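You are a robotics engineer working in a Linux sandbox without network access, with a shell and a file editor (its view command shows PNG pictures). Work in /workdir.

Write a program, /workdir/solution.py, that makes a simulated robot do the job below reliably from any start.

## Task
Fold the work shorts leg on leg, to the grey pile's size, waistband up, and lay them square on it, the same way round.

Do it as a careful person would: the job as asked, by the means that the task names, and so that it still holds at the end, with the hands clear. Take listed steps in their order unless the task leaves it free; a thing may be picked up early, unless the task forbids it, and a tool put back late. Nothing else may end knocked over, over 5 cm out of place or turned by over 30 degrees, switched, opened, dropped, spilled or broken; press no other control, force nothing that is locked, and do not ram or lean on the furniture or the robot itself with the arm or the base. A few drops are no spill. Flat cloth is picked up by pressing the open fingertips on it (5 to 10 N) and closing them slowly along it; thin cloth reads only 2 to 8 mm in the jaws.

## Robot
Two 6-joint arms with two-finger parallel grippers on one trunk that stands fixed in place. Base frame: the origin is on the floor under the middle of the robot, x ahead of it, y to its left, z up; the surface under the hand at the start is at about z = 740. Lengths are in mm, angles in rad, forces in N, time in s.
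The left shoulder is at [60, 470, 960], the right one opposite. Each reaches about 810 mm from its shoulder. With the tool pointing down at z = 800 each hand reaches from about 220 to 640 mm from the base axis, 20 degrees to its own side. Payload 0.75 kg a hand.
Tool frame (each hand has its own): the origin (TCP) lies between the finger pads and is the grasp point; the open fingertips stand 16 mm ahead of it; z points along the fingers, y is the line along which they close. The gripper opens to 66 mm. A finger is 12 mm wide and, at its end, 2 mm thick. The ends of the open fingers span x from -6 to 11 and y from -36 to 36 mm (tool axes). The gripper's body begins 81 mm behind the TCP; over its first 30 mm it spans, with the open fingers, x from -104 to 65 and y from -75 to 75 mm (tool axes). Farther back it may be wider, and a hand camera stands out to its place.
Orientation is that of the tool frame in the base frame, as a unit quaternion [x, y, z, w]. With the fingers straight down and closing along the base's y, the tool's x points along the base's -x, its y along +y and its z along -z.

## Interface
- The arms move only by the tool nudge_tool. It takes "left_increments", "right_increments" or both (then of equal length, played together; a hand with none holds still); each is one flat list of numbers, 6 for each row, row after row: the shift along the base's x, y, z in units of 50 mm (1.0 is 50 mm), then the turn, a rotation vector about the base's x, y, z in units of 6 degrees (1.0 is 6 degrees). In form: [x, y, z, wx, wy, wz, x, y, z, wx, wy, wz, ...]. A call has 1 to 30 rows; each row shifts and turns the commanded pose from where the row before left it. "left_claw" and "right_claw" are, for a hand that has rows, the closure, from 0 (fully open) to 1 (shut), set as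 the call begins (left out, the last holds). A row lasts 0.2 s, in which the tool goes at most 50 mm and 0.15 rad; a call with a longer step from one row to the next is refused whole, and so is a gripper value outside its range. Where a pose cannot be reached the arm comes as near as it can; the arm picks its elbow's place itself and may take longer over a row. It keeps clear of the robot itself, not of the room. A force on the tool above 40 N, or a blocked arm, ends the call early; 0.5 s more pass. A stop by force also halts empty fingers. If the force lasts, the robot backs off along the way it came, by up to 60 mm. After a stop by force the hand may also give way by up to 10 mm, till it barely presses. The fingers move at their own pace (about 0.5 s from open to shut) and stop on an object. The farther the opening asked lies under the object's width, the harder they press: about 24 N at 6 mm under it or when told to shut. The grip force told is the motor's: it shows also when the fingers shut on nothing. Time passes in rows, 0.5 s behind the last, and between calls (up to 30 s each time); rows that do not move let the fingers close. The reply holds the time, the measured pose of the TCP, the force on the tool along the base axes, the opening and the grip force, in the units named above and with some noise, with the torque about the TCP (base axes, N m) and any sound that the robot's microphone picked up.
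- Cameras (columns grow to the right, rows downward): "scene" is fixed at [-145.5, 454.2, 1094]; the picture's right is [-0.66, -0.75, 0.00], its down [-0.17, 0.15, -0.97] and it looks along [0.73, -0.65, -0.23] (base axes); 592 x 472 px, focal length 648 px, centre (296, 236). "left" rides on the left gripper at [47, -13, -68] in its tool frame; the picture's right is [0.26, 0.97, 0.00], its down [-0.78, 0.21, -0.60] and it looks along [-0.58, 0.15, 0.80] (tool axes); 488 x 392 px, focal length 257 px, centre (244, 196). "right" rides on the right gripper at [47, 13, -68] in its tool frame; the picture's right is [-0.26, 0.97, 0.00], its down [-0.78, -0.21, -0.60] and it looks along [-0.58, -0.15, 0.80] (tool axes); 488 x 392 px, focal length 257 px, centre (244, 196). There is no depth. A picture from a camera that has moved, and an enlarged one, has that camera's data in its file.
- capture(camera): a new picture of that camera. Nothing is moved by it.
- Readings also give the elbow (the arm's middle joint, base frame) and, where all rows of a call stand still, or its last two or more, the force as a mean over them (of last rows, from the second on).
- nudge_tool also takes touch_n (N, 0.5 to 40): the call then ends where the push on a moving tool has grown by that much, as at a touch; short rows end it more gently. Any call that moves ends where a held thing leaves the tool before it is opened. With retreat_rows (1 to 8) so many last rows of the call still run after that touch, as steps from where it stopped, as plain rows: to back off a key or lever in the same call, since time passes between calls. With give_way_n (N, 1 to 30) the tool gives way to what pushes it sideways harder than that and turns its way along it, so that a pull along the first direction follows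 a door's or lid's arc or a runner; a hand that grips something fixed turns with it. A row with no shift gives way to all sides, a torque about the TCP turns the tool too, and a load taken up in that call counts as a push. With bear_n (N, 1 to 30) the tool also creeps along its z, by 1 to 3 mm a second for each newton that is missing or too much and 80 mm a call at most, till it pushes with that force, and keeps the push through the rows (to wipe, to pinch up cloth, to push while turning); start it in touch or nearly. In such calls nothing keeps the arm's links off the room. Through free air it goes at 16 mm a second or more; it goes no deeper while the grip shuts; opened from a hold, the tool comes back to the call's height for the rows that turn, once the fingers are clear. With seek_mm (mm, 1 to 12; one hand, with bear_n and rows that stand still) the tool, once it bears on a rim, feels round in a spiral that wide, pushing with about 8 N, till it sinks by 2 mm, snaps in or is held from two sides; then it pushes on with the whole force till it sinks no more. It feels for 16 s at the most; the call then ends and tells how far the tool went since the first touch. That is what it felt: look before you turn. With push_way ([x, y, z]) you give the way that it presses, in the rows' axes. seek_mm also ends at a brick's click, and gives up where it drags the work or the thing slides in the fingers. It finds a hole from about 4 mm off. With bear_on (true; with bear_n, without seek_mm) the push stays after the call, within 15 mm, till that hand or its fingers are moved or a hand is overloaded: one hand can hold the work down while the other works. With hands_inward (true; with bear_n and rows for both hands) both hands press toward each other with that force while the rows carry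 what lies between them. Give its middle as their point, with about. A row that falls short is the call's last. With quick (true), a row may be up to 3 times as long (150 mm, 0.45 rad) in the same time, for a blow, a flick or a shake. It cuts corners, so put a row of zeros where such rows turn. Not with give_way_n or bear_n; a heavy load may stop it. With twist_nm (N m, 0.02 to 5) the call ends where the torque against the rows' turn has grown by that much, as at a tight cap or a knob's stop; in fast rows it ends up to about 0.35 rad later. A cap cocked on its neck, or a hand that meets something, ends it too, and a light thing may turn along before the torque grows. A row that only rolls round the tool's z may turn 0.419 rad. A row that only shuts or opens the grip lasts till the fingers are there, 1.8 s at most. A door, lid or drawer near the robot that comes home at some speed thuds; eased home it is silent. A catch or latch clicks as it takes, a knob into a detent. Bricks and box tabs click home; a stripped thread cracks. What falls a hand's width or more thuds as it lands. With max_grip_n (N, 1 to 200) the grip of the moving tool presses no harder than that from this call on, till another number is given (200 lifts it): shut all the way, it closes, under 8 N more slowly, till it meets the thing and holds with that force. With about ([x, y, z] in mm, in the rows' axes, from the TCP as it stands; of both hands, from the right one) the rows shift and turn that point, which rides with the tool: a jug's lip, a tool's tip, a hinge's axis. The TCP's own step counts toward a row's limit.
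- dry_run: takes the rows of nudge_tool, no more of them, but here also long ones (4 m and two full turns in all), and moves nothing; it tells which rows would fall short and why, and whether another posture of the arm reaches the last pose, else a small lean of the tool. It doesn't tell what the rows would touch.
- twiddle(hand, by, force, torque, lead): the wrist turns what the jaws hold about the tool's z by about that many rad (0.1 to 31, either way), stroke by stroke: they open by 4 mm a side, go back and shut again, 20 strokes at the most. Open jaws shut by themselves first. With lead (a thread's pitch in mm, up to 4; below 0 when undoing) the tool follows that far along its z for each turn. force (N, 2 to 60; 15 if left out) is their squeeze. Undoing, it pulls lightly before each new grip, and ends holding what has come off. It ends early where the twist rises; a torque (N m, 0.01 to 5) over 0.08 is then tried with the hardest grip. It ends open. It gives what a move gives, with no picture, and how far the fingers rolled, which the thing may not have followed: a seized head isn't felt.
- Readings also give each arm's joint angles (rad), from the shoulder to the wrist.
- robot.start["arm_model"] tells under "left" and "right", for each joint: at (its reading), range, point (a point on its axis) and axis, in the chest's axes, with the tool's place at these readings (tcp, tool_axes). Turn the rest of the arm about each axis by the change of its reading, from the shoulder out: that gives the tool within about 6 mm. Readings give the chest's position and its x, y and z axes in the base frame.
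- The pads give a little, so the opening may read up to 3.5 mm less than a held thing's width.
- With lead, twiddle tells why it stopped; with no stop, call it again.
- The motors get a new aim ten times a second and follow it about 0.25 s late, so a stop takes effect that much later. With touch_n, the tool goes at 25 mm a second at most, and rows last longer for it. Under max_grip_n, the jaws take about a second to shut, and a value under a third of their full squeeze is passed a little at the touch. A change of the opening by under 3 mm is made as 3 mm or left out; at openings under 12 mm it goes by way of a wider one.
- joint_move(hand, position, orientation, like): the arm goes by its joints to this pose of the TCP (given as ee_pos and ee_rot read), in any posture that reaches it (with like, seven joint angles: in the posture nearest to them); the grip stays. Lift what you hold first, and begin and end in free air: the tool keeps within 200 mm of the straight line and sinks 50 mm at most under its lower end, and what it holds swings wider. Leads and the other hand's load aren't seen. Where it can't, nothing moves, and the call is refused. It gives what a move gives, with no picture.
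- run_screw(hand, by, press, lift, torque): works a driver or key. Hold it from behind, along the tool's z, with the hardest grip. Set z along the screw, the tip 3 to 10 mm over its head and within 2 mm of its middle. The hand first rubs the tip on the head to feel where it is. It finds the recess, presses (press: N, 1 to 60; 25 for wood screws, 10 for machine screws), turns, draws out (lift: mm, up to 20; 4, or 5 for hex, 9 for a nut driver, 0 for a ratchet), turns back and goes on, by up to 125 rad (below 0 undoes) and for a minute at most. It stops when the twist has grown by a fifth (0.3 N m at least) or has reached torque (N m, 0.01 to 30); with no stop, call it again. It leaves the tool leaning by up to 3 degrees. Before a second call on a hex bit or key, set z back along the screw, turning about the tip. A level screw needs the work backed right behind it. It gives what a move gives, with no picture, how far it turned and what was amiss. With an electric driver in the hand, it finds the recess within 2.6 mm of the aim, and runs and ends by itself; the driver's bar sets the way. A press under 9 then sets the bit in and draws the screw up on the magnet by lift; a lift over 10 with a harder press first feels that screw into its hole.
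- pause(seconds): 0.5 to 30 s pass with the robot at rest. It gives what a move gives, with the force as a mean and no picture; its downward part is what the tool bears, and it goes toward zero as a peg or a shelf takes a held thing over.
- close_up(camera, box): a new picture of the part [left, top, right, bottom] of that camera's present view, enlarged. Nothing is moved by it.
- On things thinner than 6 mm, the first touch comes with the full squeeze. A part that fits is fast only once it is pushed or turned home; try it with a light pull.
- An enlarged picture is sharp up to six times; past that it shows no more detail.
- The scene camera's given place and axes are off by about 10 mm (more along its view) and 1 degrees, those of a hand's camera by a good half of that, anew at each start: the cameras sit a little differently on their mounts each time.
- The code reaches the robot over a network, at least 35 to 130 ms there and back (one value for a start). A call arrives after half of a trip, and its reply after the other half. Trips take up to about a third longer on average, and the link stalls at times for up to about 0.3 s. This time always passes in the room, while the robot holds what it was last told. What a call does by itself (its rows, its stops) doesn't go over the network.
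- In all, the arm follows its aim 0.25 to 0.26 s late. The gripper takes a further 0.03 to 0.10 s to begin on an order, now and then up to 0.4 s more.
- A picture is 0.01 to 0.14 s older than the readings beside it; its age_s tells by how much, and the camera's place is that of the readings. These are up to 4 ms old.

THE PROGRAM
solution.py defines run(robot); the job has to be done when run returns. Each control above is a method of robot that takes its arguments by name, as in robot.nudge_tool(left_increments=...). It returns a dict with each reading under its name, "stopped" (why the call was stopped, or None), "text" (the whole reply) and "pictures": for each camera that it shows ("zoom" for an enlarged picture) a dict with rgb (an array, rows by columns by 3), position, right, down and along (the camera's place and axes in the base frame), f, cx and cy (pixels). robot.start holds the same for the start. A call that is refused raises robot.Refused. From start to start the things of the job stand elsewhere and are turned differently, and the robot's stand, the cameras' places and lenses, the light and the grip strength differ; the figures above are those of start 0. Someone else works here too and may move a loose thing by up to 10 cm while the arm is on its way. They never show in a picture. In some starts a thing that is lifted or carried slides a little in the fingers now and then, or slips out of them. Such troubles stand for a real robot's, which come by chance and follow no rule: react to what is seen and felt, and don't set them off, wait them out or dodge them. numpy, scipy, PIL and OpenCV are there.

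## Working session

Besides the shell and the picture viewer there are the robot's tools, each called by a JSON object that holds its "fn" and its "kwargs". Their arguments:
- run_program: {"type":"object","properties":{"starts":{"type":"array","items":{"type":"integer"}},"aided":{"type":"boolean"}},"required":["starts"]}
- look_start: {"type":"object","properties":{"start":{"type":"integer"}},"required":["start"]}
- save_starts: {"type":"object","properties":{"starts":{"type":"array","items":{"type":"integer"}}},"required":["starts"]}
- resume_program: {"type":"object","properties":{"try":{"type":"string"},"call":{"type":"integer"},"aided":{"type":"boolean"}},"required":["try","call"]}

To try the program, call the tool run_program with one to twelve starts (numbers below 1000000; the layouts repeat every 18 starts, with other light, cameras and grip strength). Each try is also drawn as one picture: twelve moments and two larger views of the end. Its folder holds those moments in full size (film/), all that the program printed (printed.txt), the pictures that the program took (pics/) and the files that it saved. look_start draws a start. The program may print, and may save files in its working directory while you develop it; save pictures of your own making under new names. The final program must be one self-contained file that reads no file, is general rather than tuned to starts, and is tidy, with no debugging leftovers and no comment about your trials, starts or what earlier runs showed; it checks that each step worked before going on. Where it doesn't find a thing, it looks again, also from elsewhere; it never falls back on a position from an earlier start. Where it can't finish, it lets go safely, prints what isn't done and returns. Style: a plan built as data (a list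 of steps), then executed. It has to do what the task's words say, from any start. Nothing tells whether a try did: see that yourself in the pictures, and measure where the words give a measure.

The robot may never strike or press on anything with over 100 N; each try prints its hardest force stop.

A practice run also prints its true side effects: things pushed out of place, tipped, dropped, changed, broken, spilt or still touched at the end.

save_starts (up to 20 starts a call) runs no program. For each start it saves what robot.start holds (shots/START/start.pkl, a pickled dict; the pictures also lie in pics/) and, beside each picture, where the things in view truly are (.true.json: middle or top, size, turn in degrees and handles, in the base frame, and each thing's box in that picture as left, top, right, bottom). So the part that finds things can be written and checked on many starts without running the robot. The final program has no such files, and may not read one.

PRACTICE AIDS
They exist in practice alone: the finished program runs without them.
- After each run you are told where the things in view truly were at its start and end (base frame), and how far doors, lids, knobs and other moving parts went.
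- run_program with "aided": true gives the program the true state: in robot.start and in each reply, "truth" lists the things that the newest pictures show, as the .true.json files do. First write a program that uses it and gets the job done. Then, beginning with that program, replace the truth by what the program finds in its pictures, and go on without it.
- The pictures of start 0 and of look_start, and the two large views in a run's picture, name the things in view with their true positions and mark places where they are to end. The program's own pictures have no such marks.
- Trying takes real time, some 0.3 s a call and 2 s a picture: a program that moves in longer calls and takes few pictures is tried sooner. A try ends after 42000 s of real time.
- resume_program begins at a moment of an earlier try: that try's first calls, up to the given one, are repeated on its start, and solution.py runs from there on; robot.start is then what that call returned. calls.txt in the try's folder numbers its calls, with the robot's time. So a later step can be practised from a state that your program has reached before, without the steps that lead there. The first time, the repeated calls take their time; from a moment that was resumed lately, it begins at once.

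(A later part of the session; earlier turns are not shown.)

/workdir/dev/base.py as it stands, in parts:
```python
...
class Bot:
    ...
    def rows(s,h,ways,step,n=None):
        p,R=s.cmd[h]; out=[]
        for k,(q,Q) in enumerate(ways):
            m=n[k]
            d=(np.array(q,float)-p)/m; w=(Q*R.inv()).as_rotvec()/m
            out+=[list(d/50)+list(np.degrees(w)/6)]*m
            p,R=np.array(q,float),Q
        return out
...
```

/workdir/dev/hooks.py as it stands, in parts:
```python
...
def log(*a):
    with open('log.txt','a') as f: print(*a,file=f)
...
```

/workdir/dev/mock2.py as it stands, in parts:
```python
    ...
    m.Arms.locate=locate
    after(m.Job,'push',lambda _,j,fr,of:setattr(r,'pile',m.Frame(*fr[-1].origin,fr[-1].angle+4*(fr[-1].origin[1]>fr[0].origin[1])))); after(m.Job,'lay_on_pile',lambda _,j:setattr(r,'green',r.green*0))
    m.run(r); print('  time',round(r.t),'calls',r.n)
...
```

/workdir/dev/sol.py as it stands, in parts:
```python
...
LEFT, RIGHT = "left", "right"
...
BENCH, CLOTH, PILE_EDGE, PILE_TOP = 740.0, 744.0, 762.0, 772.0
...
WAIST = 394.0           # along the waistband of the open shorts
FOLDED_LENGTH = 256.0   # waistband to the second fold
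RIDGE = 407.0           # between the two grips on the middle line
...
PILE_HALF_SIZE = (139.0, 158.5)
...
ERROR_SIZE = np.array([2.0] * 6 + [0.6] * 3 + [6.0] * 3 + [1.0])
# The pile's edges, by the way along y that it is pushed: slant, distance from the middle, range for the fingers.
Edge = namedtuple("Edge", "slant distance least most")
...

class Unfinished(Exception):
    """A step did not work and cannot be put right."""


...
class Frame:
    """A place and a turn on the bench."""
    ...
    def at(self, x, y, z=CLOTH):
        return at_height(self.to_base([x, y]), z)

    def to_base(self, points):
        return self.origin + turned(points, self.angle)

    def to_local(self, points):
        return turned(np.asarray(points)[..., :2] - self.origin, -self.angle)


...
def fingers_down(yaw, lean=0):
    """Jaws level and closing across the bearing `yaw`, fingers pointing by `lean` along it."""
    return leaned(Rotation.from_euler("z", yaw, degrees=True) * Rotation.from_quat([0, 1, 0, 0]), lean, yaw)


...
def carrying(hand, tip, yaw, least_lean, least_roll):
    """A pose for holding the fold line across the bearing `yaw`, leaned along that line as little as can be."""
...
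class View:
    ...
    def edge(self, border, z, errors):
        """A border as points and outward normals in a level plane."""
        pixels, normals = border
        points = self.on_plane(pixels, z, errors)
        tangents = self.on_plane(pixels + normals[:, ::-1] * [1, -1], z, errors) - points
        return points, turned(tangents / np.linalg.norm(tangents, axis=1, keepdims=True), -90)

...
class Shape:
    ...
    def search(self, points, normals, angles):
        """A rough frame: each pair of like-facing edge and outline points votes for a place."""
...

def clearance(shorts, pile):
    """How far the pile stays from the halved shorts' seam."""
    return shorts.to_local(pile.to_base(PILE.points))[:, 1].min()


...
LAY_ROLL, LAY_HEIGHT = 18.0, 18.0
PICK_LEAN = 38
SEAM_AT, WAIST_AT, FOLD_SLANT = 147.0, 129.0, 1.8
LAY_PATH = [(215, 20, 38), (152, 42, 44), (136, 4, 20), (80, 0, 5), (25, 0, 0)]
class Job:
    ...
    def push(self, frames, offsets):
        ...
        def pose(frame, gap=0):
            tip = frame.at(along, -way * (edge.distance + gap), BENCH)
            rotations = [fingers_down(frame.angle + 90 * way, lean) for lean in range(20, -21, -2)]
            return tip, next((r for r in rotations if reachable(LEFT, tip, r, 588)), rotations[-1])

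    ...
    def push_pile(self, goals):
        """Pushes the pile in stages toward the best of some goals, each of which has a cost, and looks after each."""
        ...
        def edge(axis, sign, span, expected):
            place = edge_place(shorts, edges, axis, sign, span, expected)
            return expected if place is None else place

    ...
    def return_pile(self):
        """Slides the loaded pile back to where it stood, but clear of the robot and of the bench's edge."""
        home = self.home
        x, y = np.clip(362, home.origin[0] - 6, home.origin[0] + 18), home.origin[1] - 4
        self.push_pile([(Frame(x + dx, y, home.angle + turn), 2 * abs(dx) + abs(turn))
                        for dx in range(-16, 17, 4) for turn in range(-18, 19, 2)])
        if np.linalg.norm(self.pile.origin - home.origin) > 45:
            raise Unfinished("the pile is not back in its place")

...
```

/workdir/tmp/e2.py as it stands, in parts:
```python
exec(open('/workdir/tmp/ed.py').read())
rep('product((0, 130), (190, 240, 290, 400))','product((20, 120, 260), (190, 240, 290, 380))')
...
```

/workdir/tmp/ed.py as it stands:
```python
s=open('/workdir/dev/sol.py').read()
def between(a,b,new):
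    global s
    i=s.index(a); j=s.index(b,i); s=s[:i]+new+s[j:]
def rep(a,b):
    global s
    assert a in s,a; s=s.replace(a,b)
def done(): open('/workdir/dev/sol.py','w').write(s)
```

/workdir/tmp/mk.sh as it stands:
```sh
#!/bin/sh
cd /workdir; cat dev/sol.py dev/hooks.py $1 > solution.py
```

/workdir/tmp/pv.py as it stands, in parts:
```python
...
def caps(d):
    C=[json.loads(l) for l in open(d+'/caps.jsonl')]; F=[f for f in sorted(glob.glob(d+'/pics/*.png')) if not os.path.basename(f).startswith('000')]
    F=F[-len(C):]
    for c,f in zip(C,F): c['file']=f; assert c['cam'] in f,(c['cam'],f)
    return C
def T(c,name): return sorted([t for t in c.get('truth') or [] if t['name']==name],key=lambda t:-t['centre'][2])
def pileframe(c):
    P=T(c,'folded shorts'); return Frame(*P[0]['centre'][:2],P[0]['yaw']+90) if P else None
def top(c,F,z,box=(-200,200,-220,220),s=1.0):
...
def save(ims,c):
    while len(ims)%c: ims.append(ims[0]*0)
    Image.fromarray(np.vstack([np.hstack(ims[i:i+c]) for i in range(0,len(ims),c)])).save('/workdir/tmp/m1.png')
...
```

```bash
cd /workdir; cat > tmp/pu.py <<'E'
import sys,re,ast,numpy as np
np.set_printoptions(precision=1,suppress=True,linewidth=220)
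step=sys.argv[1]; rows=[]
for d in sys.argv[2:]:
    L=open(d+'/log.txt').read().split('\n'); cur=None; pile=None; pend=None; tips=[]; est=None
    for l in L:
        if l.startswith('STEP'): cur=l.split()[2]
        if 'TRUTH' in l and 'piles [(' in l:
            p=np.array(ast.literal_eval(l.split('piles ')[1])[0])
            if pend is not None and abs(p[1]-pend[0][1])>10:
                a,f0,f1,off,t=pend; hd=np.degrees(np.arctan2(-(p[0]-a[0]),p[1]-a[1])); hd=(hd+90)%180-90
                ph=np.degrees(np.arctan2(-(f1[0]-f0[0]),f1[1]-f0[1])); ph=(ph+90)%180-90
                c,s=np.cos(np.radians(p[2])),np.sin(np.radians(p[2])); r=t[:2]-p[:2]; loc=np.array([c*r[0]+s*r[1],-s*r[0]+c*r[1]])
                print(d[5:],'true',a,'->',p,'plan',f0,f1,'| heading %.1f plan %.1f  hd-meanang %.1f | endang-frame %.1f  startang-frame %.1f'%(hd,ph,hd-(a[2]+p[2])/2,p[2]-f1[2],a[2]-f0[2]),'tip',loc,'off',off[0],off[-1])
                rows.append([hd-ph,hd-(a[2]+p[2])/2,p[2]-f1[2],a[2]-f0[2],*(f0[:2]-a[:2]),*loc])
            pend=None; pile=p
        if 'bear_n=2' in l: tip=np.array(re.search(r' l \[([^\]]*)\]',l).group(1).split(),float)
        if 'PUSH' in l and cur==step:
            f=[np.array(x.split(','),float) for x in re.findall(r'\(([^)]*)\)',l)]; off=np.array(re.search(r'\[(.*)\]',l).group(1).split(),float); pend=(pile,f[0],f[1],off,tip)
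R=np.array(rows); print('hd-plan, hd-meanang, endang-frame, startang-frame, est err xy, tip'); print(R.mean(0),R.std(0))
E
python3 tmp/pu.py return_pile runs/042_* runs/046_*; python3 tmp/pu.py fetch_pile runs/042_* runs/046_* | tail -3; grep -h HOME runs/046_*/log.txt; grep -m1 -h "piles \[(" runs/046_*/log.txt | sed 's/.*piles//'
```

```text
042_start101 true [379. 137.   9.] -> [376. 316.   8.] plan [382.  136.    2.1] [374.  321.    3.1] | heading 1.0 plan 2.5  hd-meanang -7.5 | endang-frame 4.9  startang-frame 6.9 tip [ -22.4 -160.2] off 3.0 1.0
042_start101 true [376. 316.   8.] -> [372. 497.   9.] plan [375.  312.    3.1] [364.  505.    3.1] | heading 1.3 plan 3.3  hd-meanang -7.2 | endang-frame 5.9  startang-frame 4.9 tip [ -29.2 -156.7] off 3.0 -3.0
042_start103 true [380. 138.  11.] -> [367. 314.  12.] plan [387.  136.    3.6] [375.  312.    4.1] | heading 4.2 plan 3.9  hd-meanang -7.3 | endang-frame 7.9  startang-frame 7.4 tip [ -17. -162.] off 1.0 1.0
042_start103 true [367. 314.  12.] -> [359. 482.  12.] plan [379.  313.    3.6] [366.  488.    4.6] | heading 2.7 plan 4.2  hd-meanang -9.3 | endang-frame 7.4  startang-frame 8.4 tip [ -17.7 -161.1] off 4.0 -0.0
042_start106 true [411. 172.  -2.] -> [441. 338.  10.] plan [411. 173.  -9.] [425.  311.   -2.7] | heading -10.2 plan -5.8  hd-meanang -14.2 | endang-frame 12.7  startang-frame 7.0 tip [ -33.8 -171.3] off 16.0 15.0
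042_start106 true [441. 338.  10.] -> [441. 458.  12.] plan [443.  339.    3.2] [437.  449.    3.1] | heading 0.0 plan 3.1  hd-meanang -11.0 | endang-frame 8.9  startang-frame 6.8 tip [ -36.1 -167.3] off 4.0 -4.0
042_start90 true [399. 146.   4.] -> [409. 320.   7.] plan [400.  152.   -2.7] [404.  323.   -0.7] | heading -3.3 plan -1.3  hd-meanang -8.8 | endang-frame 7.7  startang-frame 6.7 tip [ -29.  -158.9] off 8.0 0.0
042_start90 true [409. 320.   7.] -> [420. 485.   6.] plan [408.  324.   -0.2] [408.  494.   -0.5] | heading -3.8 plan 0.0  hd-meanang -10.3 | endang-frame 6.5  startang-frame 7.2 tip [ -35.6 -154.4] off 5.0 -6.0
042_start94 true [423. 185. -16.] -> [484. 373.  -3.] plan [429.  188.  -22.3] [479.  359.  -11.2] | heading -18.0 plan -16.3  hd-meanang -8.5 | endang-frame 8.2  startang-frame 6.3 tip [  -4.2 -160.2] off 28.0 15.0
042_start94 true [484. 373.  -3.] -> [519. 548.   3.] plan [486.  376.   -8.9] [505.  535.   -4.6] | heading -11.3 plan -6.8  hd-meanang -11.3 | endang-frame 7.6  startang-frame 5.9 tip [ -33.1 -171.4] off 9.0 9.0
042_start97 true [405. 177.  -6.] -> [439. 324.   9.] plan [412. 177. -13.] [429.  305.   -1.9] | heading -13.0 plan -7.6  hd-meanang -14.5 | endang-frame 10.9  startang-frame 7.0 tip [ -20.4 -175.4] off 31.0 28.0
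042_start97 true [439. 324.   9.] -> [445. 450.  11.] plan [446.  323.    2.3] [441.  434.    2.5] | heading -2.7 plan 2.6  hd-meanang -12.7 | endang-frame 8.5  startang-frame 6.7 tip [ -34.  -167.4] off -1.0 2.0
042_start99 true [391. 137.   5.] -> [393. 308.  12.] plan [395.  136.   -0.9] [391.  293.    2.8] | heading -0.7 plan 1.5  hd-meanang -9.2 | endang-frame 9.2  startang-frame 5.9 tip [ -26.3 -169.8] off 15.0 2.0
042_start99 true [393. 308.  12.] -> [382. 446.  12.] plan [400. 306.   6.] [385.  450.    6.5] | heading 4.6 plan 5.9  hd-meanang -7.4 | endang-frame 5.5  startang-frame 6.0 tip [ -17.8 -162.6] off -2.0 5.0
046_start109 true [404. 147.   4.] -> [414. 324.  13.] plan [401.  151.   -3.6] [401.  313.    3.2] | heading -3.2 plan 0.0  hd-meanang -11.7 | endang-frame 9.8  startang-frame 7.6 tip [ -34.8 -167.1] off 17.0 12.0
046_start109 true [414. 324.  13.] -> [397. 481.  22.] plan [410.  327.    3.9] [385.  475.   13.6] | heading 6.2 plan 9.6  hd-meanang -11.3 | endang-frame 8.4  startang-frame 9.1 tip [ -14.2 -159.3] off 35.0 10.0
046_start110 true [407. 175.  -4.] -> [444. 334.   6.] plan [408.  174.  -11.2] [428.  321.   -4.5] | heading -13.1 plan -7.7  hd-meanang -14.1 | endang-frame 10.5  startang-frame 7.2 tip [ -31.5 -165.4] off 17.0 14.0
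046_start110 true [444. 334.   6.] -> [442. 478.  15.] plan [442.  329.   -0.2] [432. 470.   7.] | heading 0.8 plan 4.1  hd-meanang -9.7 | endang-frame 8.0  startang-frame 6.2 tip [ -21.6 -166.8] off 24.0 11.0
046_start111 true [383. 143.   8.] -> [379. 339.   9.] plan [384.  142.    1.9] [373.  340.    3.5] | heading 1.2 plan 3.2  hd-meanang -7.3 | endang-frame 5.5  startang-frame 6.1 tip [ -24.5 -160.9] off 5.0 1.0
046_start111 true [379. 339.   9.] -> [377. 537.  10.] plan [377.  338.    2.6] [362.  538.    4.6] | heading 0.6 plan 4.3  hd-meanang -8.9 | endang-frame 5.4  startang-frame 6.4 tip [ -32.  -158.5] off 11.0 -4.0
046_start112 true [421. 182. -14.] -> [490. 368.  -2.] plan [426. 185. -21.] [474.  355.  -11.2] | heading -20.4 plan -15.8  hd-meanang -12.4 | endang-frame 9.2  startang-frame 7.0 tip [ -34.5 -179. ] off 24.0 14.0
046_start112 true [490. 368.  -2.] -> [502. 535.  14.] plan [494. 365.  -9.] [500.  530.    5.3] | heading -4.1 plan -2.1  hd-meanang -10.1 | endang-frame 8.7  startang-frame 7.0 tip [  -6.5 -163.3] off 28.0 32.0
046_start114 true [384. 139.   7.] -> [374. 380.  12.] plan [383.  149.    1.5] [363.  383.    6.7] | heading 2.4 plan 4.9  hd-meanang -7.1 | endang-frame 5.3  startang-frame 5.5 tip [ -23.9 -158.3] off 14.0 1.0
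046_start114 true [374. 380.  12.] -> [374. 493.   8.] plan [360.  389.    6.5] [348.  503.    4.7] | heading 0.0 plan 6.0  hd-meanang -10.0 | endang-frame 3.3  startang-frame 5.5 tip [ -43.  -148.4] off -5.0 -6.0
046_start114 true [374. 493.   8.] -> [382. 610.   7.] plan [362.  505.    2.3] [357.  617.    2.6] | heading -3.9 plan 2.6  hd-meanang -11.4 | endang-frame 4.4  startang-frame 5.7 tip [ -39.2 -146.8] off -2.0 4.0
046_start116 true [384. 138.   9.] -> [379. 319.  13.] plan [388.  139.    2.8] [374.  313.    5.6] | heading 1.6 plan 4.6  hd-meanang -9.4 | endang-frame 7.4  startang-frame 6.2 tip [ -21.8 -163.4] off 10.0 2.0
046_start116 true [379. 319.  13.] -> [370. 490.   8.] plan [375.  313.    8.3] [358.  486.    2.4] | heading 3.0 plan 5.6  hd-meanang -7.5 | endang-frame 5.6  startang-frame 4.7 tip [ -43.4 -158.9] off -8.0 -16.0
046_start118 true [386. 134.   8.] -> [391. 319.   9.] plan [382.  137.    2.1] [373.  316.    3.4] | heading -1.5 plan 2.9  hd-meanang -10.0 | endang-frame 5.6  startang-frame 5.9 tip [ -33.1 -155.6] off 4.0 1.0
046_start118 true [391. 319.   9.] -> [384. 489.  12.] plan [384.  318.    4.2] [362.  496.    7.1] | heading 2.4 plan 7.0  hd-meanang -8.1 | endang-frame 4.9  startang-frame 4.8 tip [ -34.7 -154.3] off 23.0 -11.0
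046_start120 true [392. 139.   8.] -> [389. 303.  13.] plan [391.  141.    1.4] [383.  289.    4.5] | heading 1.0 plan 3.1  hd-meanang -9.5 | endang-frame 8.5  startang-frame 6.6 tip [ -10.9 -158.2] off 10.0 5.0
046_start120 true [389. 303.  13.] -> [381. 444.  14.] plan [393.  316.    6.9] [378.  437.    7.4] | heading 3.2 plan 7.1  hd-meanang -10.3 | endang-frame 6.6  startang-frame 6.1 tip [ -24.5 -159.7] off 2.0 1.0
046_start121 true [379. 138.   8.] -> [370. 314.  12.] plan [386.  136.    1.2] [375.  311.    4.9] | heading 2.9 plan 3.6  hd-meanang -7.1 | endang-frame 7.1  startang-frame 6.8 tip [  -7.3 -162. ] off 13.0 2.0
046_start121 true [370. 314.  12.] -> [363. 487.  11.] plan [378.  311.    5.5] [362.  486.    4.7] | heading 2.3 plan 5.2  hd-meanang -9.2 | endang-frame 6.3  startang-frame 6.5 tip [ -22.3 -158.6] off -1.0 -2.0
046_start122 true [399. 160.   2.] -> [413. 313.  11.] plan [403.  161.   -5.7] [407.  296.    1.6] | heading -5.2 plan -1.7  hd-meanang -11.7 | endang-frame 9.4  startang-frame 7.7 tip [ -17.4 -171.2] off 19.0 18.0
046_start122 true [413. 313.  11.] -> [412. 440.  12.] plan [407.  315.    5.9] [395.  431.    4.9] | heading 0.5 plan 5.9  hd-meanang -11.0 | endang-frame 7.1  startang-frame 5.1 tip [ -45.2 -163.8] off 5.0 -11.0
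046_start123 true [416. 174.  -6.] -> [455. 355.  11.] plan [413.  180.  -12.7] [427.  342.    1.2] | heading -12.2 plan -4.9  hd-meanang -14.7 | endang-frame 9.8  startang-frame 6.7 tip [ -31.1 -160.8] off 38.0 20.0
046_start123 true [455. 355.  11.] -> [438. 500.  25.] plan [449.  358.    6.4] [418. 506.  17.] | heading 6.7 plan 11.8  hd-meanang -11.3 | endang-frame 8.0  startang-frame 4.6 tip [ -20.5 -153.6] off 27.0 22.0
046_start125 true [403. 170.  -1.] -> [420. 358.   8.] plan [408.  171.   -8.8] [420. 352.  -1.] | heading -5.2 plan -3.8  hd-meanang -8.7 | endang-frame 9.0  startang-frame 7.8 tip [ -10.7 -161.2] off 27.0 2.0
046_start125 true [420. 358.   8.] -> [430. 525.   2.] plan [425.  359.    2.4] [428.  534.   -4.3] | heading -3.4 plan -1.0  hd-meanang -8.4 | endang-frame 6.3  startang-frame 5.6 tip [ -37.7 -155.9] off -12.0 -14.0
hd-plan, hd-meanang, endang-frame, startang-frame, est err xy, tip
[  -3.3  -10.     7.5    6.4    0.9    1.5  -26.2 -161.8] [ 1.7  2.1  2.   1.   5.5  4.2 10.4  6.6]
046_start125 true [415. 342.  -1.] -> [403. 170.  -1.] plan [424.  344.   -4.1] [408. 162.  -5.] | heading -4.0 plan -5.0  hd-meanang -3.0 | endang-frame 4.0  startang-frame 3.1 tip [ 10.7 158.9] off 8.0 -5.0
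hd-plan, hd-meanang, endang-frame, startang-frame, est err xy, tip
[ -0.1  -2.2   2.4   2.1   2.2   3.4   5.5 160.6] [ 0.9  0.8  1.1  0.7  5.2  3.  12.3  3.7]
HOME (391,479,1.6) (395,483,19.6)
HOME (438,474,-1.0) (435,472,16.6)
HOME (355,542,-5.4) (375,536,10.1)
HOME (506,534,-0.7) (487,534,4.8)
HOME (323,621,2.6) (372,618,10.2)
HOME (340,490,2.4) (368,489,9.4)
HOME (366,500,-4.9) (381,491,10.5)
HOME (376,441,-4.6) (376,444,17.6)
HOME (346,490,0.7) (374,484,11.4)
HOME (401,435,2.9) (412,445,10.0)
HOME (420,510,5.0) (431,508,26.0)
HOME (434,538,-0.3) (445,531,-1.6)
 [(393.0, 475.0, 3.0), (387.0, 480.0, 0.0)]
 [(434.0, 474.0, 1.0), (428.0, 479.0, -2.0)]
 [(353.0, 539.0, -4.0), (348.0, 545.0, -7.0)]
 [(501.0, 531.0, 0.0), (495.0, 536.0, -2.0)]
 [(335.0, 610.0, 2.0), (329.0, 616.0, -1.0)]
 [(341.0, 487.0, 3.0), (334.0, 493.0, 1.0)]
 [(370.0, 495.0, -4.0), (364.0, 501.0, -7.0)]
 [(374.0, 437.0, -3.0), (368.0, 443.0, -6.0)]
 [(335.0, 491.0, 2.0), (329.0, 496.0, -1.0)]
 [(398.0, 431.0, 4.0), (392.0, 436.0, 2.0)]
 [(427.0, 501.0, 6.0), (421.0, 506.0, 3.0)]
 [(422.0, 536.0, 1.0), (416.0, 541.0, -1.0)]
```

```bash
cd /workdir; cat > tmp/e3.py <<'E'
exec(open('/workdir/tmp/ed.py').read())
rep('FOLDED_LENGTH = 256.0 ','FOLDED_LENGTH = 262.0 ')
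rep('147.0, 129.0, 1.8','150.0, 133.0, 2.5')
between("# The pile's edges, by the way","\n\nclass Unfinished",'''# How the pile is pushed, by the way along y: the slant at which it travels, the fingers' skew and lean to that,
# their distance from its middle, and their range along its edge.
Edge = namedtuple("Edge", "slant skew lean distance least most")
PUSHED_EDGE = {-1: Edge(-1, 0, 0, 162, -55, 45), 1: Edge(-10, 3, 20, 162, -35, 30)}
PLATFORM_CLEAR = 192.0  # the least x at which the pile stays off the robot's platform
''')
rep('[fingers_down(frame.angle + 90 * way, lean) for lean in range(20, -21, -2)]','[fingers_down(frame.angle + edge.skew + 90 * way, lean) for lean in range(edge.lean, -21, -2)]')
between('''        x, y = np.clip(362''','''        if np.linalg.norm(self.pile.origin - home.origin) > 45''','''        goals = [(Frame(*(home.origin + (dx, -4)), home.angle + turn), 2 * abs(dx + 3) + abs(turn))
                 for dx in range(-19, 38, 4) for turn in range(-16, 17, 2)]
        self.push_pile([goal for goal in goals if rearmost(goal[0]) > PLATFORM_CLEAR])
''')
rep('''def clearance(shorts, pile):''','''def rearmost(pile):
    return pile.to_base(np.multiply(PILE_HALF_SIZE, [(-1, -1), (-1, 1)]))[:, 0].min()


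def clearance(shorts, pile):''')
done()
E
python3 tmp/e3.py; tmp/mk.sh; sed -i 's/fr\[-1\].angle+4\*/fr[-1].angle+10*/' dev/mock2.py; for k in 6 4 13 15 1 12; do V=1 python3 dev/mock2.py $k | awk '/STEP 12/,0' | grep -E "PUSH|HOME|FAIL|CRASH"; done
python3 - <<'E'
import sys; sys.path.insert(0,'/workdir/dev')
from sol import *
drop=FOLDED_LENGTH-33
for pile in (Frame(389,134,8),Frame(402,152,0),Frame(424,202,-18),Frame(395,150,6)):
  out=[]
  for h,b,a in [(drop+12,8,38)]+LAY_PATH+[(0,0,0)]:
    for short in range(0,80,2):
        p=carrying(RIGHT,pile.at(WAIST_AT-drop+h+b,SEAM_AT-222-short,PILE_TOP+LAY_HEIGHT+h),pile.angle-4,24,LAY_ROLL*(1-h/drop))
        if p: break
    lean=lambda s:(lambda p:p and round(np.degrees(np.arccos(-p[1].apply([0,0,1])[2]))))(carrying(RIGHT,pile.at(WAIST_AT-drop+h+b,SEAM_AT-222-s,PILE_TOP+LAY_HEIGHT+h),pile.angle-4,24,LAY_ROLL*(1-h/drop)))
    out.append((h,short,lean(a),lean(a/2),lean(0)))
  print(out)
E
```

```text
   PUSH (389,133,-2.9) (363,369,10.3) [40. 30. 19.  8. -2.]
   PUSH (363,369,10.4) (348,487,3.7) [-18. -19. -19. -20. -21.]
   PUSH (348,486,3.7) (348,605,-4.0) [-22. -22. -22. -22. -22. -22. -22. -23. -23.]
HOME (335,609,2.0) (347,605,6.1)
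   PUSH (423,201,-28.9) (481,359,-12.3) [40. 37. 34. 31. 28.]
   PUSH (479,359,-12.2) (498,527,-1.9) [28. 26. 24. 23. 21. 19. 17. 15. 13.]
HOME (501,531,0.1) (498,527,8.3)
   PUSH (389,133,-2.9) (375,310,8.4) [41. 32. 22. 12.  3.]
   PUSH (375,309,8.5) (357,487,0.0) [  0.  -4.  -8. -12. -16. -20. -25. -29. -33.]
HOME (336,491,2.0) (357,486,10.0)
   PUSH (413,173,-19.0) (440,333,-1.2) [44. 40. 37. 34. 31.]
   PUSH (440,333,-1.1) (424,497,12.0) [30. 29. 29. 28. 27. 27. 26. 26. 25.]
HOME (427,501,6.0) (424,497,22.1)
   PUSH (398,147,-8.9) (407,309,2.2) [28. 26. 23. 21. 19.]
   PUSH (407,309,2.5) (390,471,9.0) [15. 15. 15. 14. 14. 13. 13. 13. 12.]
HOME (393,475,3.0) (390,470,19.2)
   PUSH (388,134,-3.0) (383,283,5.0) [30. 24. 18. 12.  7.]
   PUSH (382,283,5.0) (371,433,3.0) [  0.  -1.  -2.  -3.  -5.  -6.  -7.  -8. -10.]
HOME (374,437,-3.0) (370,433,12.9)
[(241.0, 8, 53, 59, None), (215, 0, 47, 50, 55), (152, 0, 32, 35, 39), (136, 0, 26, 27, 28), (80, 0, 27, 27, 27), (25, 0, 29, 29, 29), (0, 0, 30, 30, 30)]
[(241.0, 0, 51, 55, 61), (215, 0, 47, 50, 54), (152, 0, 32, 36, 44), (136, 0, 26, 28, 30), (80, 0, 27, 27, 27), (25, 0, 29, 29, 29), (0, 0, 30, 30, 30)]
[(241.0, 0, 52, 55, 60), (215, 0, 49, 52, 56), (152, 0, 34, 39, 45), (136, 0, 34, 37, 39), (80, 0, 32, 34, 34), (25, 0, 32, 32, 32), (0, 0, 33, 33, 33)]
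[(241.0, 18, 56, 66, None), (215, 0, 49, 54, 59), (152, 0, 35, 39, 44), (136, 0, 28, 29, 32), (80, 0, 27, 27, 27), (25, 0, 29, 29, 29), (0, 0, 30, 30, 30)]
```

```bash
cd /workdir; sed -i 's/150.0, 133.0, 2.5/150.0, 133.0, 3.0/' dev/sol.py; tmp/mk.sh; python3 dev/mock2.py 4 7 6 | grep -v "right table"; cat >> tmp/fin.py <<'E'
"""fin.py RUNDIR...: last view of every stack + final numbers"""
import sys,re,ast; sys.path.insert(0,'/workdir/tmp')
from pv import *
ims=[]
for d in sys.argv[1:]:
    L=open(d+'/log.txt').read(); R=[c for c in caps(d) if c['cam']=='left' and c['step'] in('inspect_stack','return_pile') and pileframe(c)]
    if not R: print(d,'incomplete',re.findall('FAIL.*',L)); continue
    c=R[-1]; P=pileframe(c); t=T(c,'work shorts')[0]; p=P.to_local(np.array(t['corners']+t['own_corners']+[t['neck']])); lo,hi=p.min(0),p.max(0)
    h=np.array(ast.literal_eval(re.search(r'piles (\[\(.*\])',L).group(1))); e=np.array(ast.literal_eval(re.findall(r'piles (\[\(.*\])',L)[-1]))
    bad=[n for n,ok in (('x-',-154<=lo[0]<=-114),('x+',114<=hi[0]<=154),('y-',-173.5<=lo[1]<=-133.5),('y+',133.5<=hi[1]<=173.5),('len',abs(hi[0]-lo[0]-278)<=25),('wid',abs(hi[1]-lo[1]-317)<=25)) if not ok]
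    print(d[5:],'x %.0f %.0f y %.0f %.0f size %.0f %.0f top %.0f'%(lo[0],hi[0],lo[1],hi[1],*(hi-lo),t['top_z']),'pile moved',(e-h[:len(e)]).tolist() if len(h)>=len(e) else (e[0]-h[0]).tolist(),'rear %.0f'%rearmost(P),bad,re.findall('FAIL.*',L),open(d+'/printed.txt').read().strip()[:80])
    ims.append(top(c,P,788,(-185,185,-200,200),1.0))
save(ims,4)
E
python3 tmp/fin.py runs/046_*
```

```text
start 4
  call 144: right platform [269.4 148.6 811.8]
  time 284 calls 169
   BERTH (501,531,0.0) (424,202,-18.0)
start 7
  time 284 calls 169
   BERTH (415,435,6.0) (411,167,-6.0)
start 6
  time 313 calls 184
   BERTH (335,609,2.1) (389,134,8.0)
046_start109 x -136 130 y -168 147 size 267 315 top 807 pile moved [[4.0, 6.0, 19.0], [5.0, -3.0, 21.0]] rear 209 [] [] 
046_start110 x -128 126 y -164 166 size 254 331 top 807 pile moved [[8.0, 4.0, 14.0], [9.0, -4.0, 16.0]] rear 267 [] [] 
046_start111 x -129 133 y -168 155 size 262 323 top 811 pile moved [[24.0, -2.0, 14.0], [29.0, -9.0, 17.0]] rear 213 [] [] 
046_start112 x -134 132 y -162 157 size 265 320 top 811 pile moved [[1.0, 4.0, 14.0], [2.0, -4.0, 15.0]] rear 329 [] [] 
046_start114 x -128 126 y -158 153 size 255 311 top 813 pile moved [[47.0, 0.0, 5.0], [56.0, -7.0, 8.0]] rear 225 [] ['FAIL the pile is not back in its place'] FAIL put the pile back the pile is not back in its place
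046_start116 x -138 129 y -174 151 size 267 325 top 808 pile moved [[29.0, 3.0, 5.0], [37.0, -5.0, 7.0]] rear 210 ['y-'] [] 
046_start118 x -141 124 y -149 161 size 265 310 top 803 pile moved [[14.0, -6.0, 16.0], [20.0, -12.0, 19.0]] rear 215 [] [] 
046_start120 x -143 123 y -162 157 size 266 319 top 807 pile moved [[7.0, 7.0, 17.0], [10.0, 0.0, 21.0]] rear 208 [] [] 
046_start121 x -136 126 y -166 157 size 262 323 top 821 pile moved [[28.0, -4.0, 9.0], [34.0, -10.0, 12.0]] rear 196 [] [] 
046_start122 x -115 131 y -156 166 size 247 322 top 815 pile moved [[14.0, 9.0, 8.0], [13.0, 0.0, 9.0]] rear 243 ['len'] [] 
046_start123 x -142 117 y -152 155 size 259 307 top 803 pile moved [[11.0, -1.0, 19.0], [16.0, -9.0, 20.0]] rear 245 [] [] 
046_start125 x -132 136 y -151 172 size 269 323 top 808 pile moved [[8.0, -11.0, 1.0], [7.0, -17.0, 2.0]] rear 286 [] [] 
```

{"fn": "run_program", "kwargs": {"starts": [126,127,130,131,132,133,134,135,137,138,139,142], "aided": true}}

```text
start 126: the program ran to its end; ended at 309 s after 209 calls; force stops 0; side effects: none; picture: runs/047_start126/film.png
truly, at the start (base frame, mm): work shorts middle [423.0, 0.0, 743.0], its own corners (two of the hem, then the upper outer ends) [[185.0, -317.0, 746.0], [185.0, 317.0, 746.0], [665.0, 198.0, 747.0], [664.0, -195.0, 750.0]], the middle of its top edge [665.0, 0.0, 743.0], 100% lying open; scrap tray middle [280.0, -420.0, 756.0], turned -90.0 degrees; new gear middle [500.0, -530.0, 765.0], turned -70.0 degrees
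truly, at the end (base frame, mm): work shorts middle [409.0, 518.0, 782.0], its own corners (two of the hem, then the upper outer ends) [[508.0, 360.0, 774.0], [524.0, 373.0, 793.0], [560.0, 494.0, 773.0], [559.0, 484.0, 792.0]], the middle of its top edge [522.0, 675.0, 790.0], 30% lying open; scrap tray middle [280.0, -420.0, 756.0], turned -90.0 degrees; folded shorts middle [424.0, 498.0, 764.0], turned -78.0 degrees; folded shorts middle [419.0, 495.0, 748.0], turned -78.0 degrees; worn gear middle [305.0, -560.0, 782.0], turned -90.0 degrees; ratchet cover middle [305.0, -573.0, 780.0], turned -90.0 degrees; worn pawl middle [305.0, -592.0, 778.0], turned -90.0 degrees; new gear middle [500.0, -530.0, 765.0], turned -70.0 degrees

start 127: the program ran to its end; ended at 303 s after 195 calls; force stops 0; side effects: none; picture: runs/047_start127/film.png
truly, at the start (base frame, mm): work shorts middle [423.0, 0.0, 743.0], its own corners (two of the hem, then the upper outer ends) [[185.0, -317.0, 746.0], [185.0, 317.0, 746.0], [665.0, 198.0, 747.0], [664.0, -195.0, 750.0]], the middle of its top edge [665.0, 0.0, 743.0], 100% lying open; scrap tray middle [280.0, -420.0, 756.0], turned -90.0 degrees; folded shorts middle [393.0, 475.0, 764.0], turned -87.0 degrees; folded shorts middle [387.0, 480.0, 748.0], turned -90.0 degrees; new gear middle [500.0, -530.0, 765.0], turned -70.0 degrees; worn gear middle [305.0, -560.0, 782.0], turned -90.0 degrees
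truly, at the end (base frame, mm): work shorts middle [368.0, 490.0, 783.0], its own corners (two of the hem, then the upper outer ends) [[477.0, 328.0, 772.0], [495.0, 354.0, 790.0], [509.0, 479.0, 773.0], [520.0, 465.0, 785.0]], the middle of its top edge [467.0, 651.0, 796.0], 30% lying open; folded shorts middle [393.0, 482.0, 764.0], turned -72.0 degrees; scrap tray middle [280.0, -420.0, 756.0], turned -90.0 degrees; worn gear middle [305.0, -560.0, 782.0], turned -90.0 degrees; ratchet cover middle [305.0, -573.0, 780.0], turned -90.0 degrees; worn pawl middle [305.0, -592.0, 778.0], turned -90.0 degrees; new gear middle [500.0, -530.0, 765.0], turned -70.0 degrees; new pawl middle [469.0, -619.0, 761.0], turned -55.0 degrees

start 130: the program ran to its end; ended at 312 s after 198 calls; force stops 0; side effects: none; picture: runs/047_start130/film.png
truly, at the start (base frame, mm): work shorts middle [473.0, 50.0, 743.0], its own corners (two of the hem, then the upper outer ends) [[235.0, -267.0, 746.0], [235.0, 367.0, 746.0], [715.0, 248.0, 747.0], [714.0, -145.0, 750.0]], the middle of its top edge [715.0, 50.0, 743.0], 100% lying open; scrap tray middle [330.0, -370.0, 756.0], turned -90.0 degrees
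truly, at the end (base frame, mm): work shorts middle [484.0, 566.0, 783.0], its own corners (two of the hem, then the upper outer ends) [[543.0, 387.0, 780.0], [600.0, 431.0, 783.0], [631.0, 527.0, 774.0], [638.0, 520.0, 788.0]], the middle of its top edge [616.0, 715.0, 784.0], 31% lying open; worn gear middle [355.0, -510.0, 782.0], turned -90.0 degrees; scrap tray middle [330.0, -370.0, 756.0], turned -90.0 degrees; ratchet cover middle [355.0, -523.0, 780.0], turned -90.0 degrees; worn pawl middle [355.0, -542.0, 778.0], turned -90.0 degrees; folded shorts middle [502.0, 548.0, 764.0], turned -81.0 degrees; folded shorts middle [495.0, 546.0, 748.0], turned -82.0 degrees; new gear middle [550.0, -480.0, 765.0], turned -70.0 degrees; new pawl middle [519.0, -569.0, 761.0], turned -55.0 degrees

start 131: the program ran to its end; ended at 208 s after 133 calls; force stops 0; side effects: shorts pile was pushed out of place; picture: runs/047_start131/film.png
truly, at the start (base frame, mm): work shorts middle [473.0, 50.0, 743.0], its own corners (two of the hem, then the upper outer ends) [[235.0, -267.0, 746.0], [235.0, 367.0, 746.0], [715.0, 248.0, 747.0], [714.0, -145.0, 750.0]], the middle of its top edge [715.0, 50.0, 743.0], 100% lying open; scrap tray middle [330.0, -370.0, 756.0], turned -90.0 degrees; folded shorts middle [403.0, 530.0, 764.0], turned -87.0 degrees; folded shorts middle [396.0, 535.0, 748.0], turned -89.0 degrees
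truly, at the end (base frame, mm): work shorts middle [574.0, -125.0, 746.0], its own corners (two of the hem, then the upper outer ends) [[469.0, -384.0, 765.0], [460.0, -390.0, 742.0], [802.0, -56.0, 742.0], [806.0, -55.0, 759.0]], the middle of its top edge [705.0, 112.0, 748.0], 48% lying open; worn gear middle [355.0, -510.0, 782.0], turned -90.0 degrees; ratchet cover middle [355.0, -523.0, 780.0], turned -90.0 degrees; scrap tray middle [330.0, -370.0, 756.0], turned -90.0 degrees; worn pawl middle [355.0, -542.0, 778.0], turned -90.0 degrees; new gear middle [550.0, -480.0, 765.0], turned -70.0 degrees; new pawl middle [519.0, -569.0, 761.0], turned -55.0 degrees; folded shorts middle [407.0, 151.0, 764.0], turned -92.0 degrees; folded shorts middle [404.0, 158.0, 748.0], turned -92.0 degrees
FAIL take the second fold line the fold line is out of reach

start 132: the program ran to its end; ended at 347 s after 211 calls; force stops 0; side effects: none; picture: runs/047_start132/film.png
truly, at the start (base frame, mm): work shorts middle [423.0, 100.0, 743.0], its own corners (two of the hem, then the upper outer ends) [[185.0, -217.0, 746.0], [185.0, 417.0, 746.0], [665.0, 298.0, 747.0], [664.0, -95.0, 750.0]], the middle of its top edge [665.0, 100.0, 743.0], 100% lying open; scrap tray middle [280.0, -320.0, 756.0], turned -90.0 degrees; folded shorts middle [335.0, 610.0, 764.0], turned -88.0 degrees; folded shorts middle [329.0, 616.0, 748.0], turned -91.0 degrees
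truly, at the end (base frame, mm): work shorts middle [367.0, 630.0, 783.0], its own corners (two of the hem, then the upper outer ends) [[434.0, 457.0, 773.0], [487.0, 488.0, 777.0], [508.0, 594.0, 773.0], [514.0, 594.0, 798.0]], the middle of its top edge [487.0, 786.0, 783.0], 30% lying open; ratchet cover middle [305.0, -473.0, 780.0], turned -90.0 degrees; worn gear middle [305.0, -460.0, 782.0], turned -90.0 degrees; worn pawl middle [305.0, -492.0, 778.0], turned -90.0 degrees; scrap tray middle [280.0, -320.0, 756.0], turned -90.0 degrees; folded shorts middle [379.0, 609.0, 764.0], turned -85.0 degrees; folded shorts middle [376.0, 603.0, 748.0], turned -84.0 degrees; new gear middle [500.0, -430.0, 765.0], turned -70.0 degrees; new pawl middle [469.0, -519.0, 761.0], turned -55.0 degrees
FAIL put the pile back the pile is not back in its place

start 133: the program ran to its end; ended at 297 s after 187 calls; force stops 0; side effects: none; picture: runs/047_start133/film.png
truly, at the start (base frame, mm): work shorts middle [473.0, -50.0, 743.0], its own corners (two of the hem, then the upper outer ends) [[235.0, -367.0, 746.0], [235.0, 267.0, 746.0], [715.0, 148.0, 747.0], [714.0, -245.0, 750.0]], the middle of its top edge [715.0, -50.0, 743.0], 100% lying open; folded shorts middle [415.0, 436.0, 764.0], turned -84.0 degrees; folded shorts middle [408.0, 441.0, 748.0], turned -86.0 degrees; scrap tray middle [330.0, -470.0, 756.0], turned -90.0 degrees
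truly, at the end (base frame, mm): work shorts middle [402.0, 444.0, 783.0], its own corners (two of the hem, then the upper outer ends) [[494.0, 284.0, 774.0], [544.0, 309.0, 771.0], [552.0, 416.0, 774.0], [549.0, 423.0, 795.0]], the middle of its top edge [506.0, 606.0, 777.0], 30% lying open; folded shorts middle [424.0, 427.0, 764.0], turned -76.0 degrees; scrap tray middle [330.0, -470.0, 756.0], turned -90.0 degrees; folded shorts middle [419.0, 426.0, 748.0], turned -77.0 degrees; worn gear middle [355.0, -610.0, 782.0], turned -90.0 degrees; ratchet cover middle [355.0, -623.0, 780.0], turned -90.0 degrees; worn pawl middle [355.0, -642.0, 778.0], turned -90.0 degrees; new gear middle [550.0, -580.0, 765.0], turned -70.0 degrees; new pawl middle [519.0, -669.0, 761.0], turned -55.0 degrees

start 134: the program ran to its end; ended at 291 s after 184 calls; force stops 0; side effects: none; picture: runs/047_start134/film.png
truly, at the start (base frame, mm): work shorts middle [423.0, 0.0, 743.0], its own corners (two of the hem, then the upper outer ends) [[185.0, -317.0, 746.0], [185.0, 317.0, 746.0], [665.0, 198.0, 747.0], [664.0, -195.0, 750.0]], the middle of its top edge [665.0, 0.0, 743.0], 100% lying open; scrap tray middle [280.0, -420.0, 756.0], turned -90.0 degrees
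truly, at the end (base frame, mm): work shorts middle [354.0, 518.0, 783.0], its own corners (two of the hem, then the upper outer ends) [[454.0, 356.0, 784.0], [478.0, 391.0, 783.0], [508.0, 498.0, 772.0], [500.0, 465.0, 781.0]], the middle of its top edge [475.0, 654.0, 797.0], 31% lying open; folded shorts middle [369.0, 488.0, 764.0], turned -82.0 degrees; folded shorts middle [363.0, 486.0, 748.0], turned -82.0 degrees; scrap tray middle [280.0, -420.0, 756.0], turned -90.0 degrees; worn gear middle [305.0, -560.0, 782.0], turned -90.0 degrees; ratchet cover middle [305.0, -573.0, 780.0], turned -90.0 degrees; worn pawl middle [305.0, -592.0, 778.0], turned -90.0 degrees; new gear middle [500.0, -530.0, 765.0], turned -70.0 degrees; new pawl middle [469.0, -619.0, 761.0], turned -55.0 degrees

start 135: the program ran to its end; ended at 331 s after 224 calls; force stops 0; side effects: none; picture: runs/047_start135/film.png
truly, at the start (base frame, mm): work shorts middle [473.0, -50.0, 743.0], its own corners (two of the hem, then the upper outer ends) [[235.0, -367.0, 746.0], [235.0, 267.0, 746.0], [715.0, 148.0, 747.0], [714.0, -245.0, 750.0]], the middle of its top edge [715.0, -50.0, 743.0], 100% lying open; scrap tray middle [330.0, -470.0, 756.0], turned -90.0 degrees; worn gear middle [355.0, -610.0, 782.0], turned -90.0 degrees; ratchet cover middle [355.0, -623.0, 780.0], turned -90.0 degrees; new gear middle [550.0, -580.0, 765.0], turned -70.0 degrees
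truly, at the end (base frame, mm): work shorts middle [362.0, 473.0, 784.0], its own corners (two of the hem, then the upper outer ends) [[458.0, 311.0, 781.0], [501.0, 359.0, 792.0], [507.0, 434.0, 776.0], [515.0, 465.0, 789.0]], the middle of its top edge [468.0, 628.0, 774.0], 30% lying open; folded shorts middle [393.0, 452.0, 764.0], turned -73.0 degrees; scrap tray middle [330.0, -470.0, 756.0], turned -90.0 degrees; worn gear middle [355.0, -610.0, 782.0], turned -90.0 degrees; ratchet cover middle [355.0, -623.0, 780.0], turned -90.0 degrees; worn pawl middle [355.0, -642.0, 778.0], turned -90.0 degrees; new gear middle [550.0, -580.0, 765.0], turned -70.0 degrees; new pawl middle [519.0, -669.0, 761.0], turned -55.0 degrees

start 137: the program ran to its end; ended at 307 s after 191 calls; force stops 1, the hardest at 40 N; side effects: none; picture: runs/047_start137/film.png
truly, at the start (base frame, mm): work shorts middle [423.0, 0.0, 743.0], its own corners (two of the hem, then the upper outer ends) [[185.0, -317.0, 746.0], [185.0, 317.0, 746.0], [665.0, 198.0, 747.0], [664.0, -195.0, 750.0]], the middle of its top edge [665.0, 0.0, 743.0], 100% lying open; scrap tray middle [280.0, -420.0, 756.0], turned -90.0 degrees; folded shorts middle [357.0, 505.0, 764.0], turned -90.0 degrees; folded shorts middle [351.0, 511.0, 748.0], turned -92.0 degrees
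truly, at the end (base frame, mm): work shorts middle [352.0, 517.0, 783.0], its own corners (two of the hem, then the upper outer ends) [[449.0, 355.0, 786.0], [483.0, 382.0, 773.0], [494.0, 497.0, 773.0], [494.0, 470.0, 786.0]], the middle of its top edge [466.0, 661.0, 787.0], 30% lying open; folded shorts middle [366.0, 494.0, 764.0], turned -79.0 degrees; folded shorts middle [361.0, 493.0, 748.0], turned -79.0 degrees; scrap tray middle [280.0, -420.0, 756.0], turned -90.0 degrees; worn gear middle [305.0, -560.0, 782.0], turned -90.0 degrees; ratchet cover middle [305.0, -573.0, 780.0], turned -90.0 degrees; worn pawl middle [305.0, -592.0, 778.0], turned -90.0 degrees; new gear middle [500.0, -530.0, 765.0], turned -70.0 degrees

start 138: the program ran to its end; ended at 302 s after 188 calls; force stops 0; side effects: none; picture: runs/047_start138/film.png
truly, at the start (base frame, mm): work shorts middle [423.0, -50.0, 743.0], its own corners (two of the hem, then the upper outer ends) [[185.0, -367.0, 746.0], [185.0, 267.0, 746.0], [665.0, 148.0, 747.0], [664.0, -245.0, 750.0]], the middle of its top edge [665.0, -50.0, 743.0], 100% lying open; folded shorts middle [374.0, 437.0, 764.0], turned -93.0 degrees; folded shorts middle [368.0, 443.0, 748.0], turned -96.0 degrees; scrap tray middle [280.0, -470.0, 756.0], turned -90.0 degrees
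truly, at the end (base frame, mm): work shorts middle [359.0, 465.0, 783.0], its own corners (two of the hem, then the upper outer ends) [[444.0, 284.0, 780.0], [501.0, 342.0, 781.0], [504.0, 432.0, 777.0], [513.0, 457.0, 791.0]], the middle of its top edge [465.0, 621.0, 772.0], 32% lying open; folded shorts middle [384.0, 441.0, 764.0], turned -79.0 degrees; folded shorts middle [380.0, 438.0, 748.0], turned -81.0 degrees; scrap tray middle [280.0, -470.0, 756.0], turned -90.0 degrees; worn gear middle [305.0, -610.0, 782.0], turned -90.0 degrees; ratchet cover middle [305.0, -623.0, 780.0], turned -90.0 degrees; worn pawl middle [305.0, -642.0, 778.0], turned -90.0 degrees; new gear middle [500.0, -580.0, 765.0], turned -70.0 degrees; new pawl middle [469.0, -669.0, 761.0], turned -55.0 degrees

start 139: the program ran to its end; ended at 223 s after 147 calls; force stops 2, the hardest at 40 N; side effects: shorts pile was pushed out of place; picture: runs/047_start139/film.png
truly, at the start (base frame, mm): work shorts middle [423.0, 0.0, 743.0], its own corners (two of the hem, then the upper outer ends) [[185.0, -317.0, 746.0], [185.0, 317.0, 746.0], [665.0, 198.0, 747.0], [664.0, -195.0, 750.0]], the middle of its top edge [665.0, 0.0, 743.0], 100% lying open; scrap tray middle [280.0, -420.0, 756.0], turned -90.0 degrees
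truly, at the end (base frame, mm): work shorts middle [575.0, -139.0, 748.0], its own corners (two of the hem, then the upper outer ends) [[453.0, -408.0, 745.0], [541.0, -215.0, 742.0], [794.0, -15.0, 744.0], [766.0, -71.0, 758.0]], the middle of its top edge [662.0, 87.0, 775.0], 51% lying open; scrap tray middle [280.0, -420.0, 756.0], turned -90.0 degrees; worn gear middle [305.0, -560.0, 782.0], turned -90.0 degrees; ratchet cover middle [305.0, -573.0, 780.0], turned -90.0 degrees; worn pawl middle [305.0, -592.0, 778.0], turned -90.0 degrees; new gear middle [500.0, -530.0, 765.0], turned -70.0 degrees; folded shorts middle [392.0, 135.0, 764.0], turned -84.0 degrees; folded shorts middle [387.0, 143.0, 748.0], turned -86.0 degrees
FAIL take the second fold line the fold line is out of reach

start 142: the program ran to its end; ended at 312 s after 195 calls; force stops 0; side effects: none; picture: runs/047_start142/film.png
truly, at the start (base frame, mm): work shorts middle [473.0, -50.0, 743.0], its own corners (two of the hem, then the upper outer ends) [[235.0, -367.0, 746.0], [235.0, 267.0, 746.0], [715.0, 148.0, 747.0], [714.0, -245.0, 750.0]], the middle of its top edge [715.0, -50.0, 743.0], 100% lying open; scrap tray middle [330.0, -470.0, 756.0], turned -90.0 degrees; worn gear middle [355.0, -610.0, 782.0], turned -90.0 degrees; ratchet cover middle [355.0, -623.0, 780.0], turned -90.0 degrees; folded shorts middle [422.0, 450.0, 764.0], turned -87.0 degrees; new gear middle [550.0, -580.0, 765.0], turned -70.0 degrees; folded shorts middle [416.0, 455.0, 748.0], turned -90.0 degrees
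truly, at the end (base frame, mm): work shorts middle [417.0, 493.0, 784.0], its own corners (two of the hem, then the upper outer ends) [[524.0, 363.0, 774.0], [446.0, 476.0, 791.0], [606.0, 521.0, 777.0], [551.0, 495.0, 788.0]], the middle of its top edge [503.0, 675.0, 770.0], 30% lying open; folded shorts middle [447.0, 461.0, 764.0], turned -78.0 degrees; scrap tray middle [330.0, -470.0, 756.0], turned -90.0 degrees; folded shorts middle [441.0, 459.0, 748.0], turned -79.0 degrees; worn gear middle [355.0, -610.0, 782.0], turned -90.0 degrees; ratchet cover middle [355.0, -623.0, 780.0], turned -90.0 degrees; worn pawl middle [355.0, -642.0, 778.0], turned -90.0 degrees; new gear middle [550.0, -580.0, 765.0], turned -70.0 degrees; new pawl middle [519.0, -669.0, 761.0], turned -55.0 degrees
Not done: the shorts lie on the pile, but not square within its edges.
```

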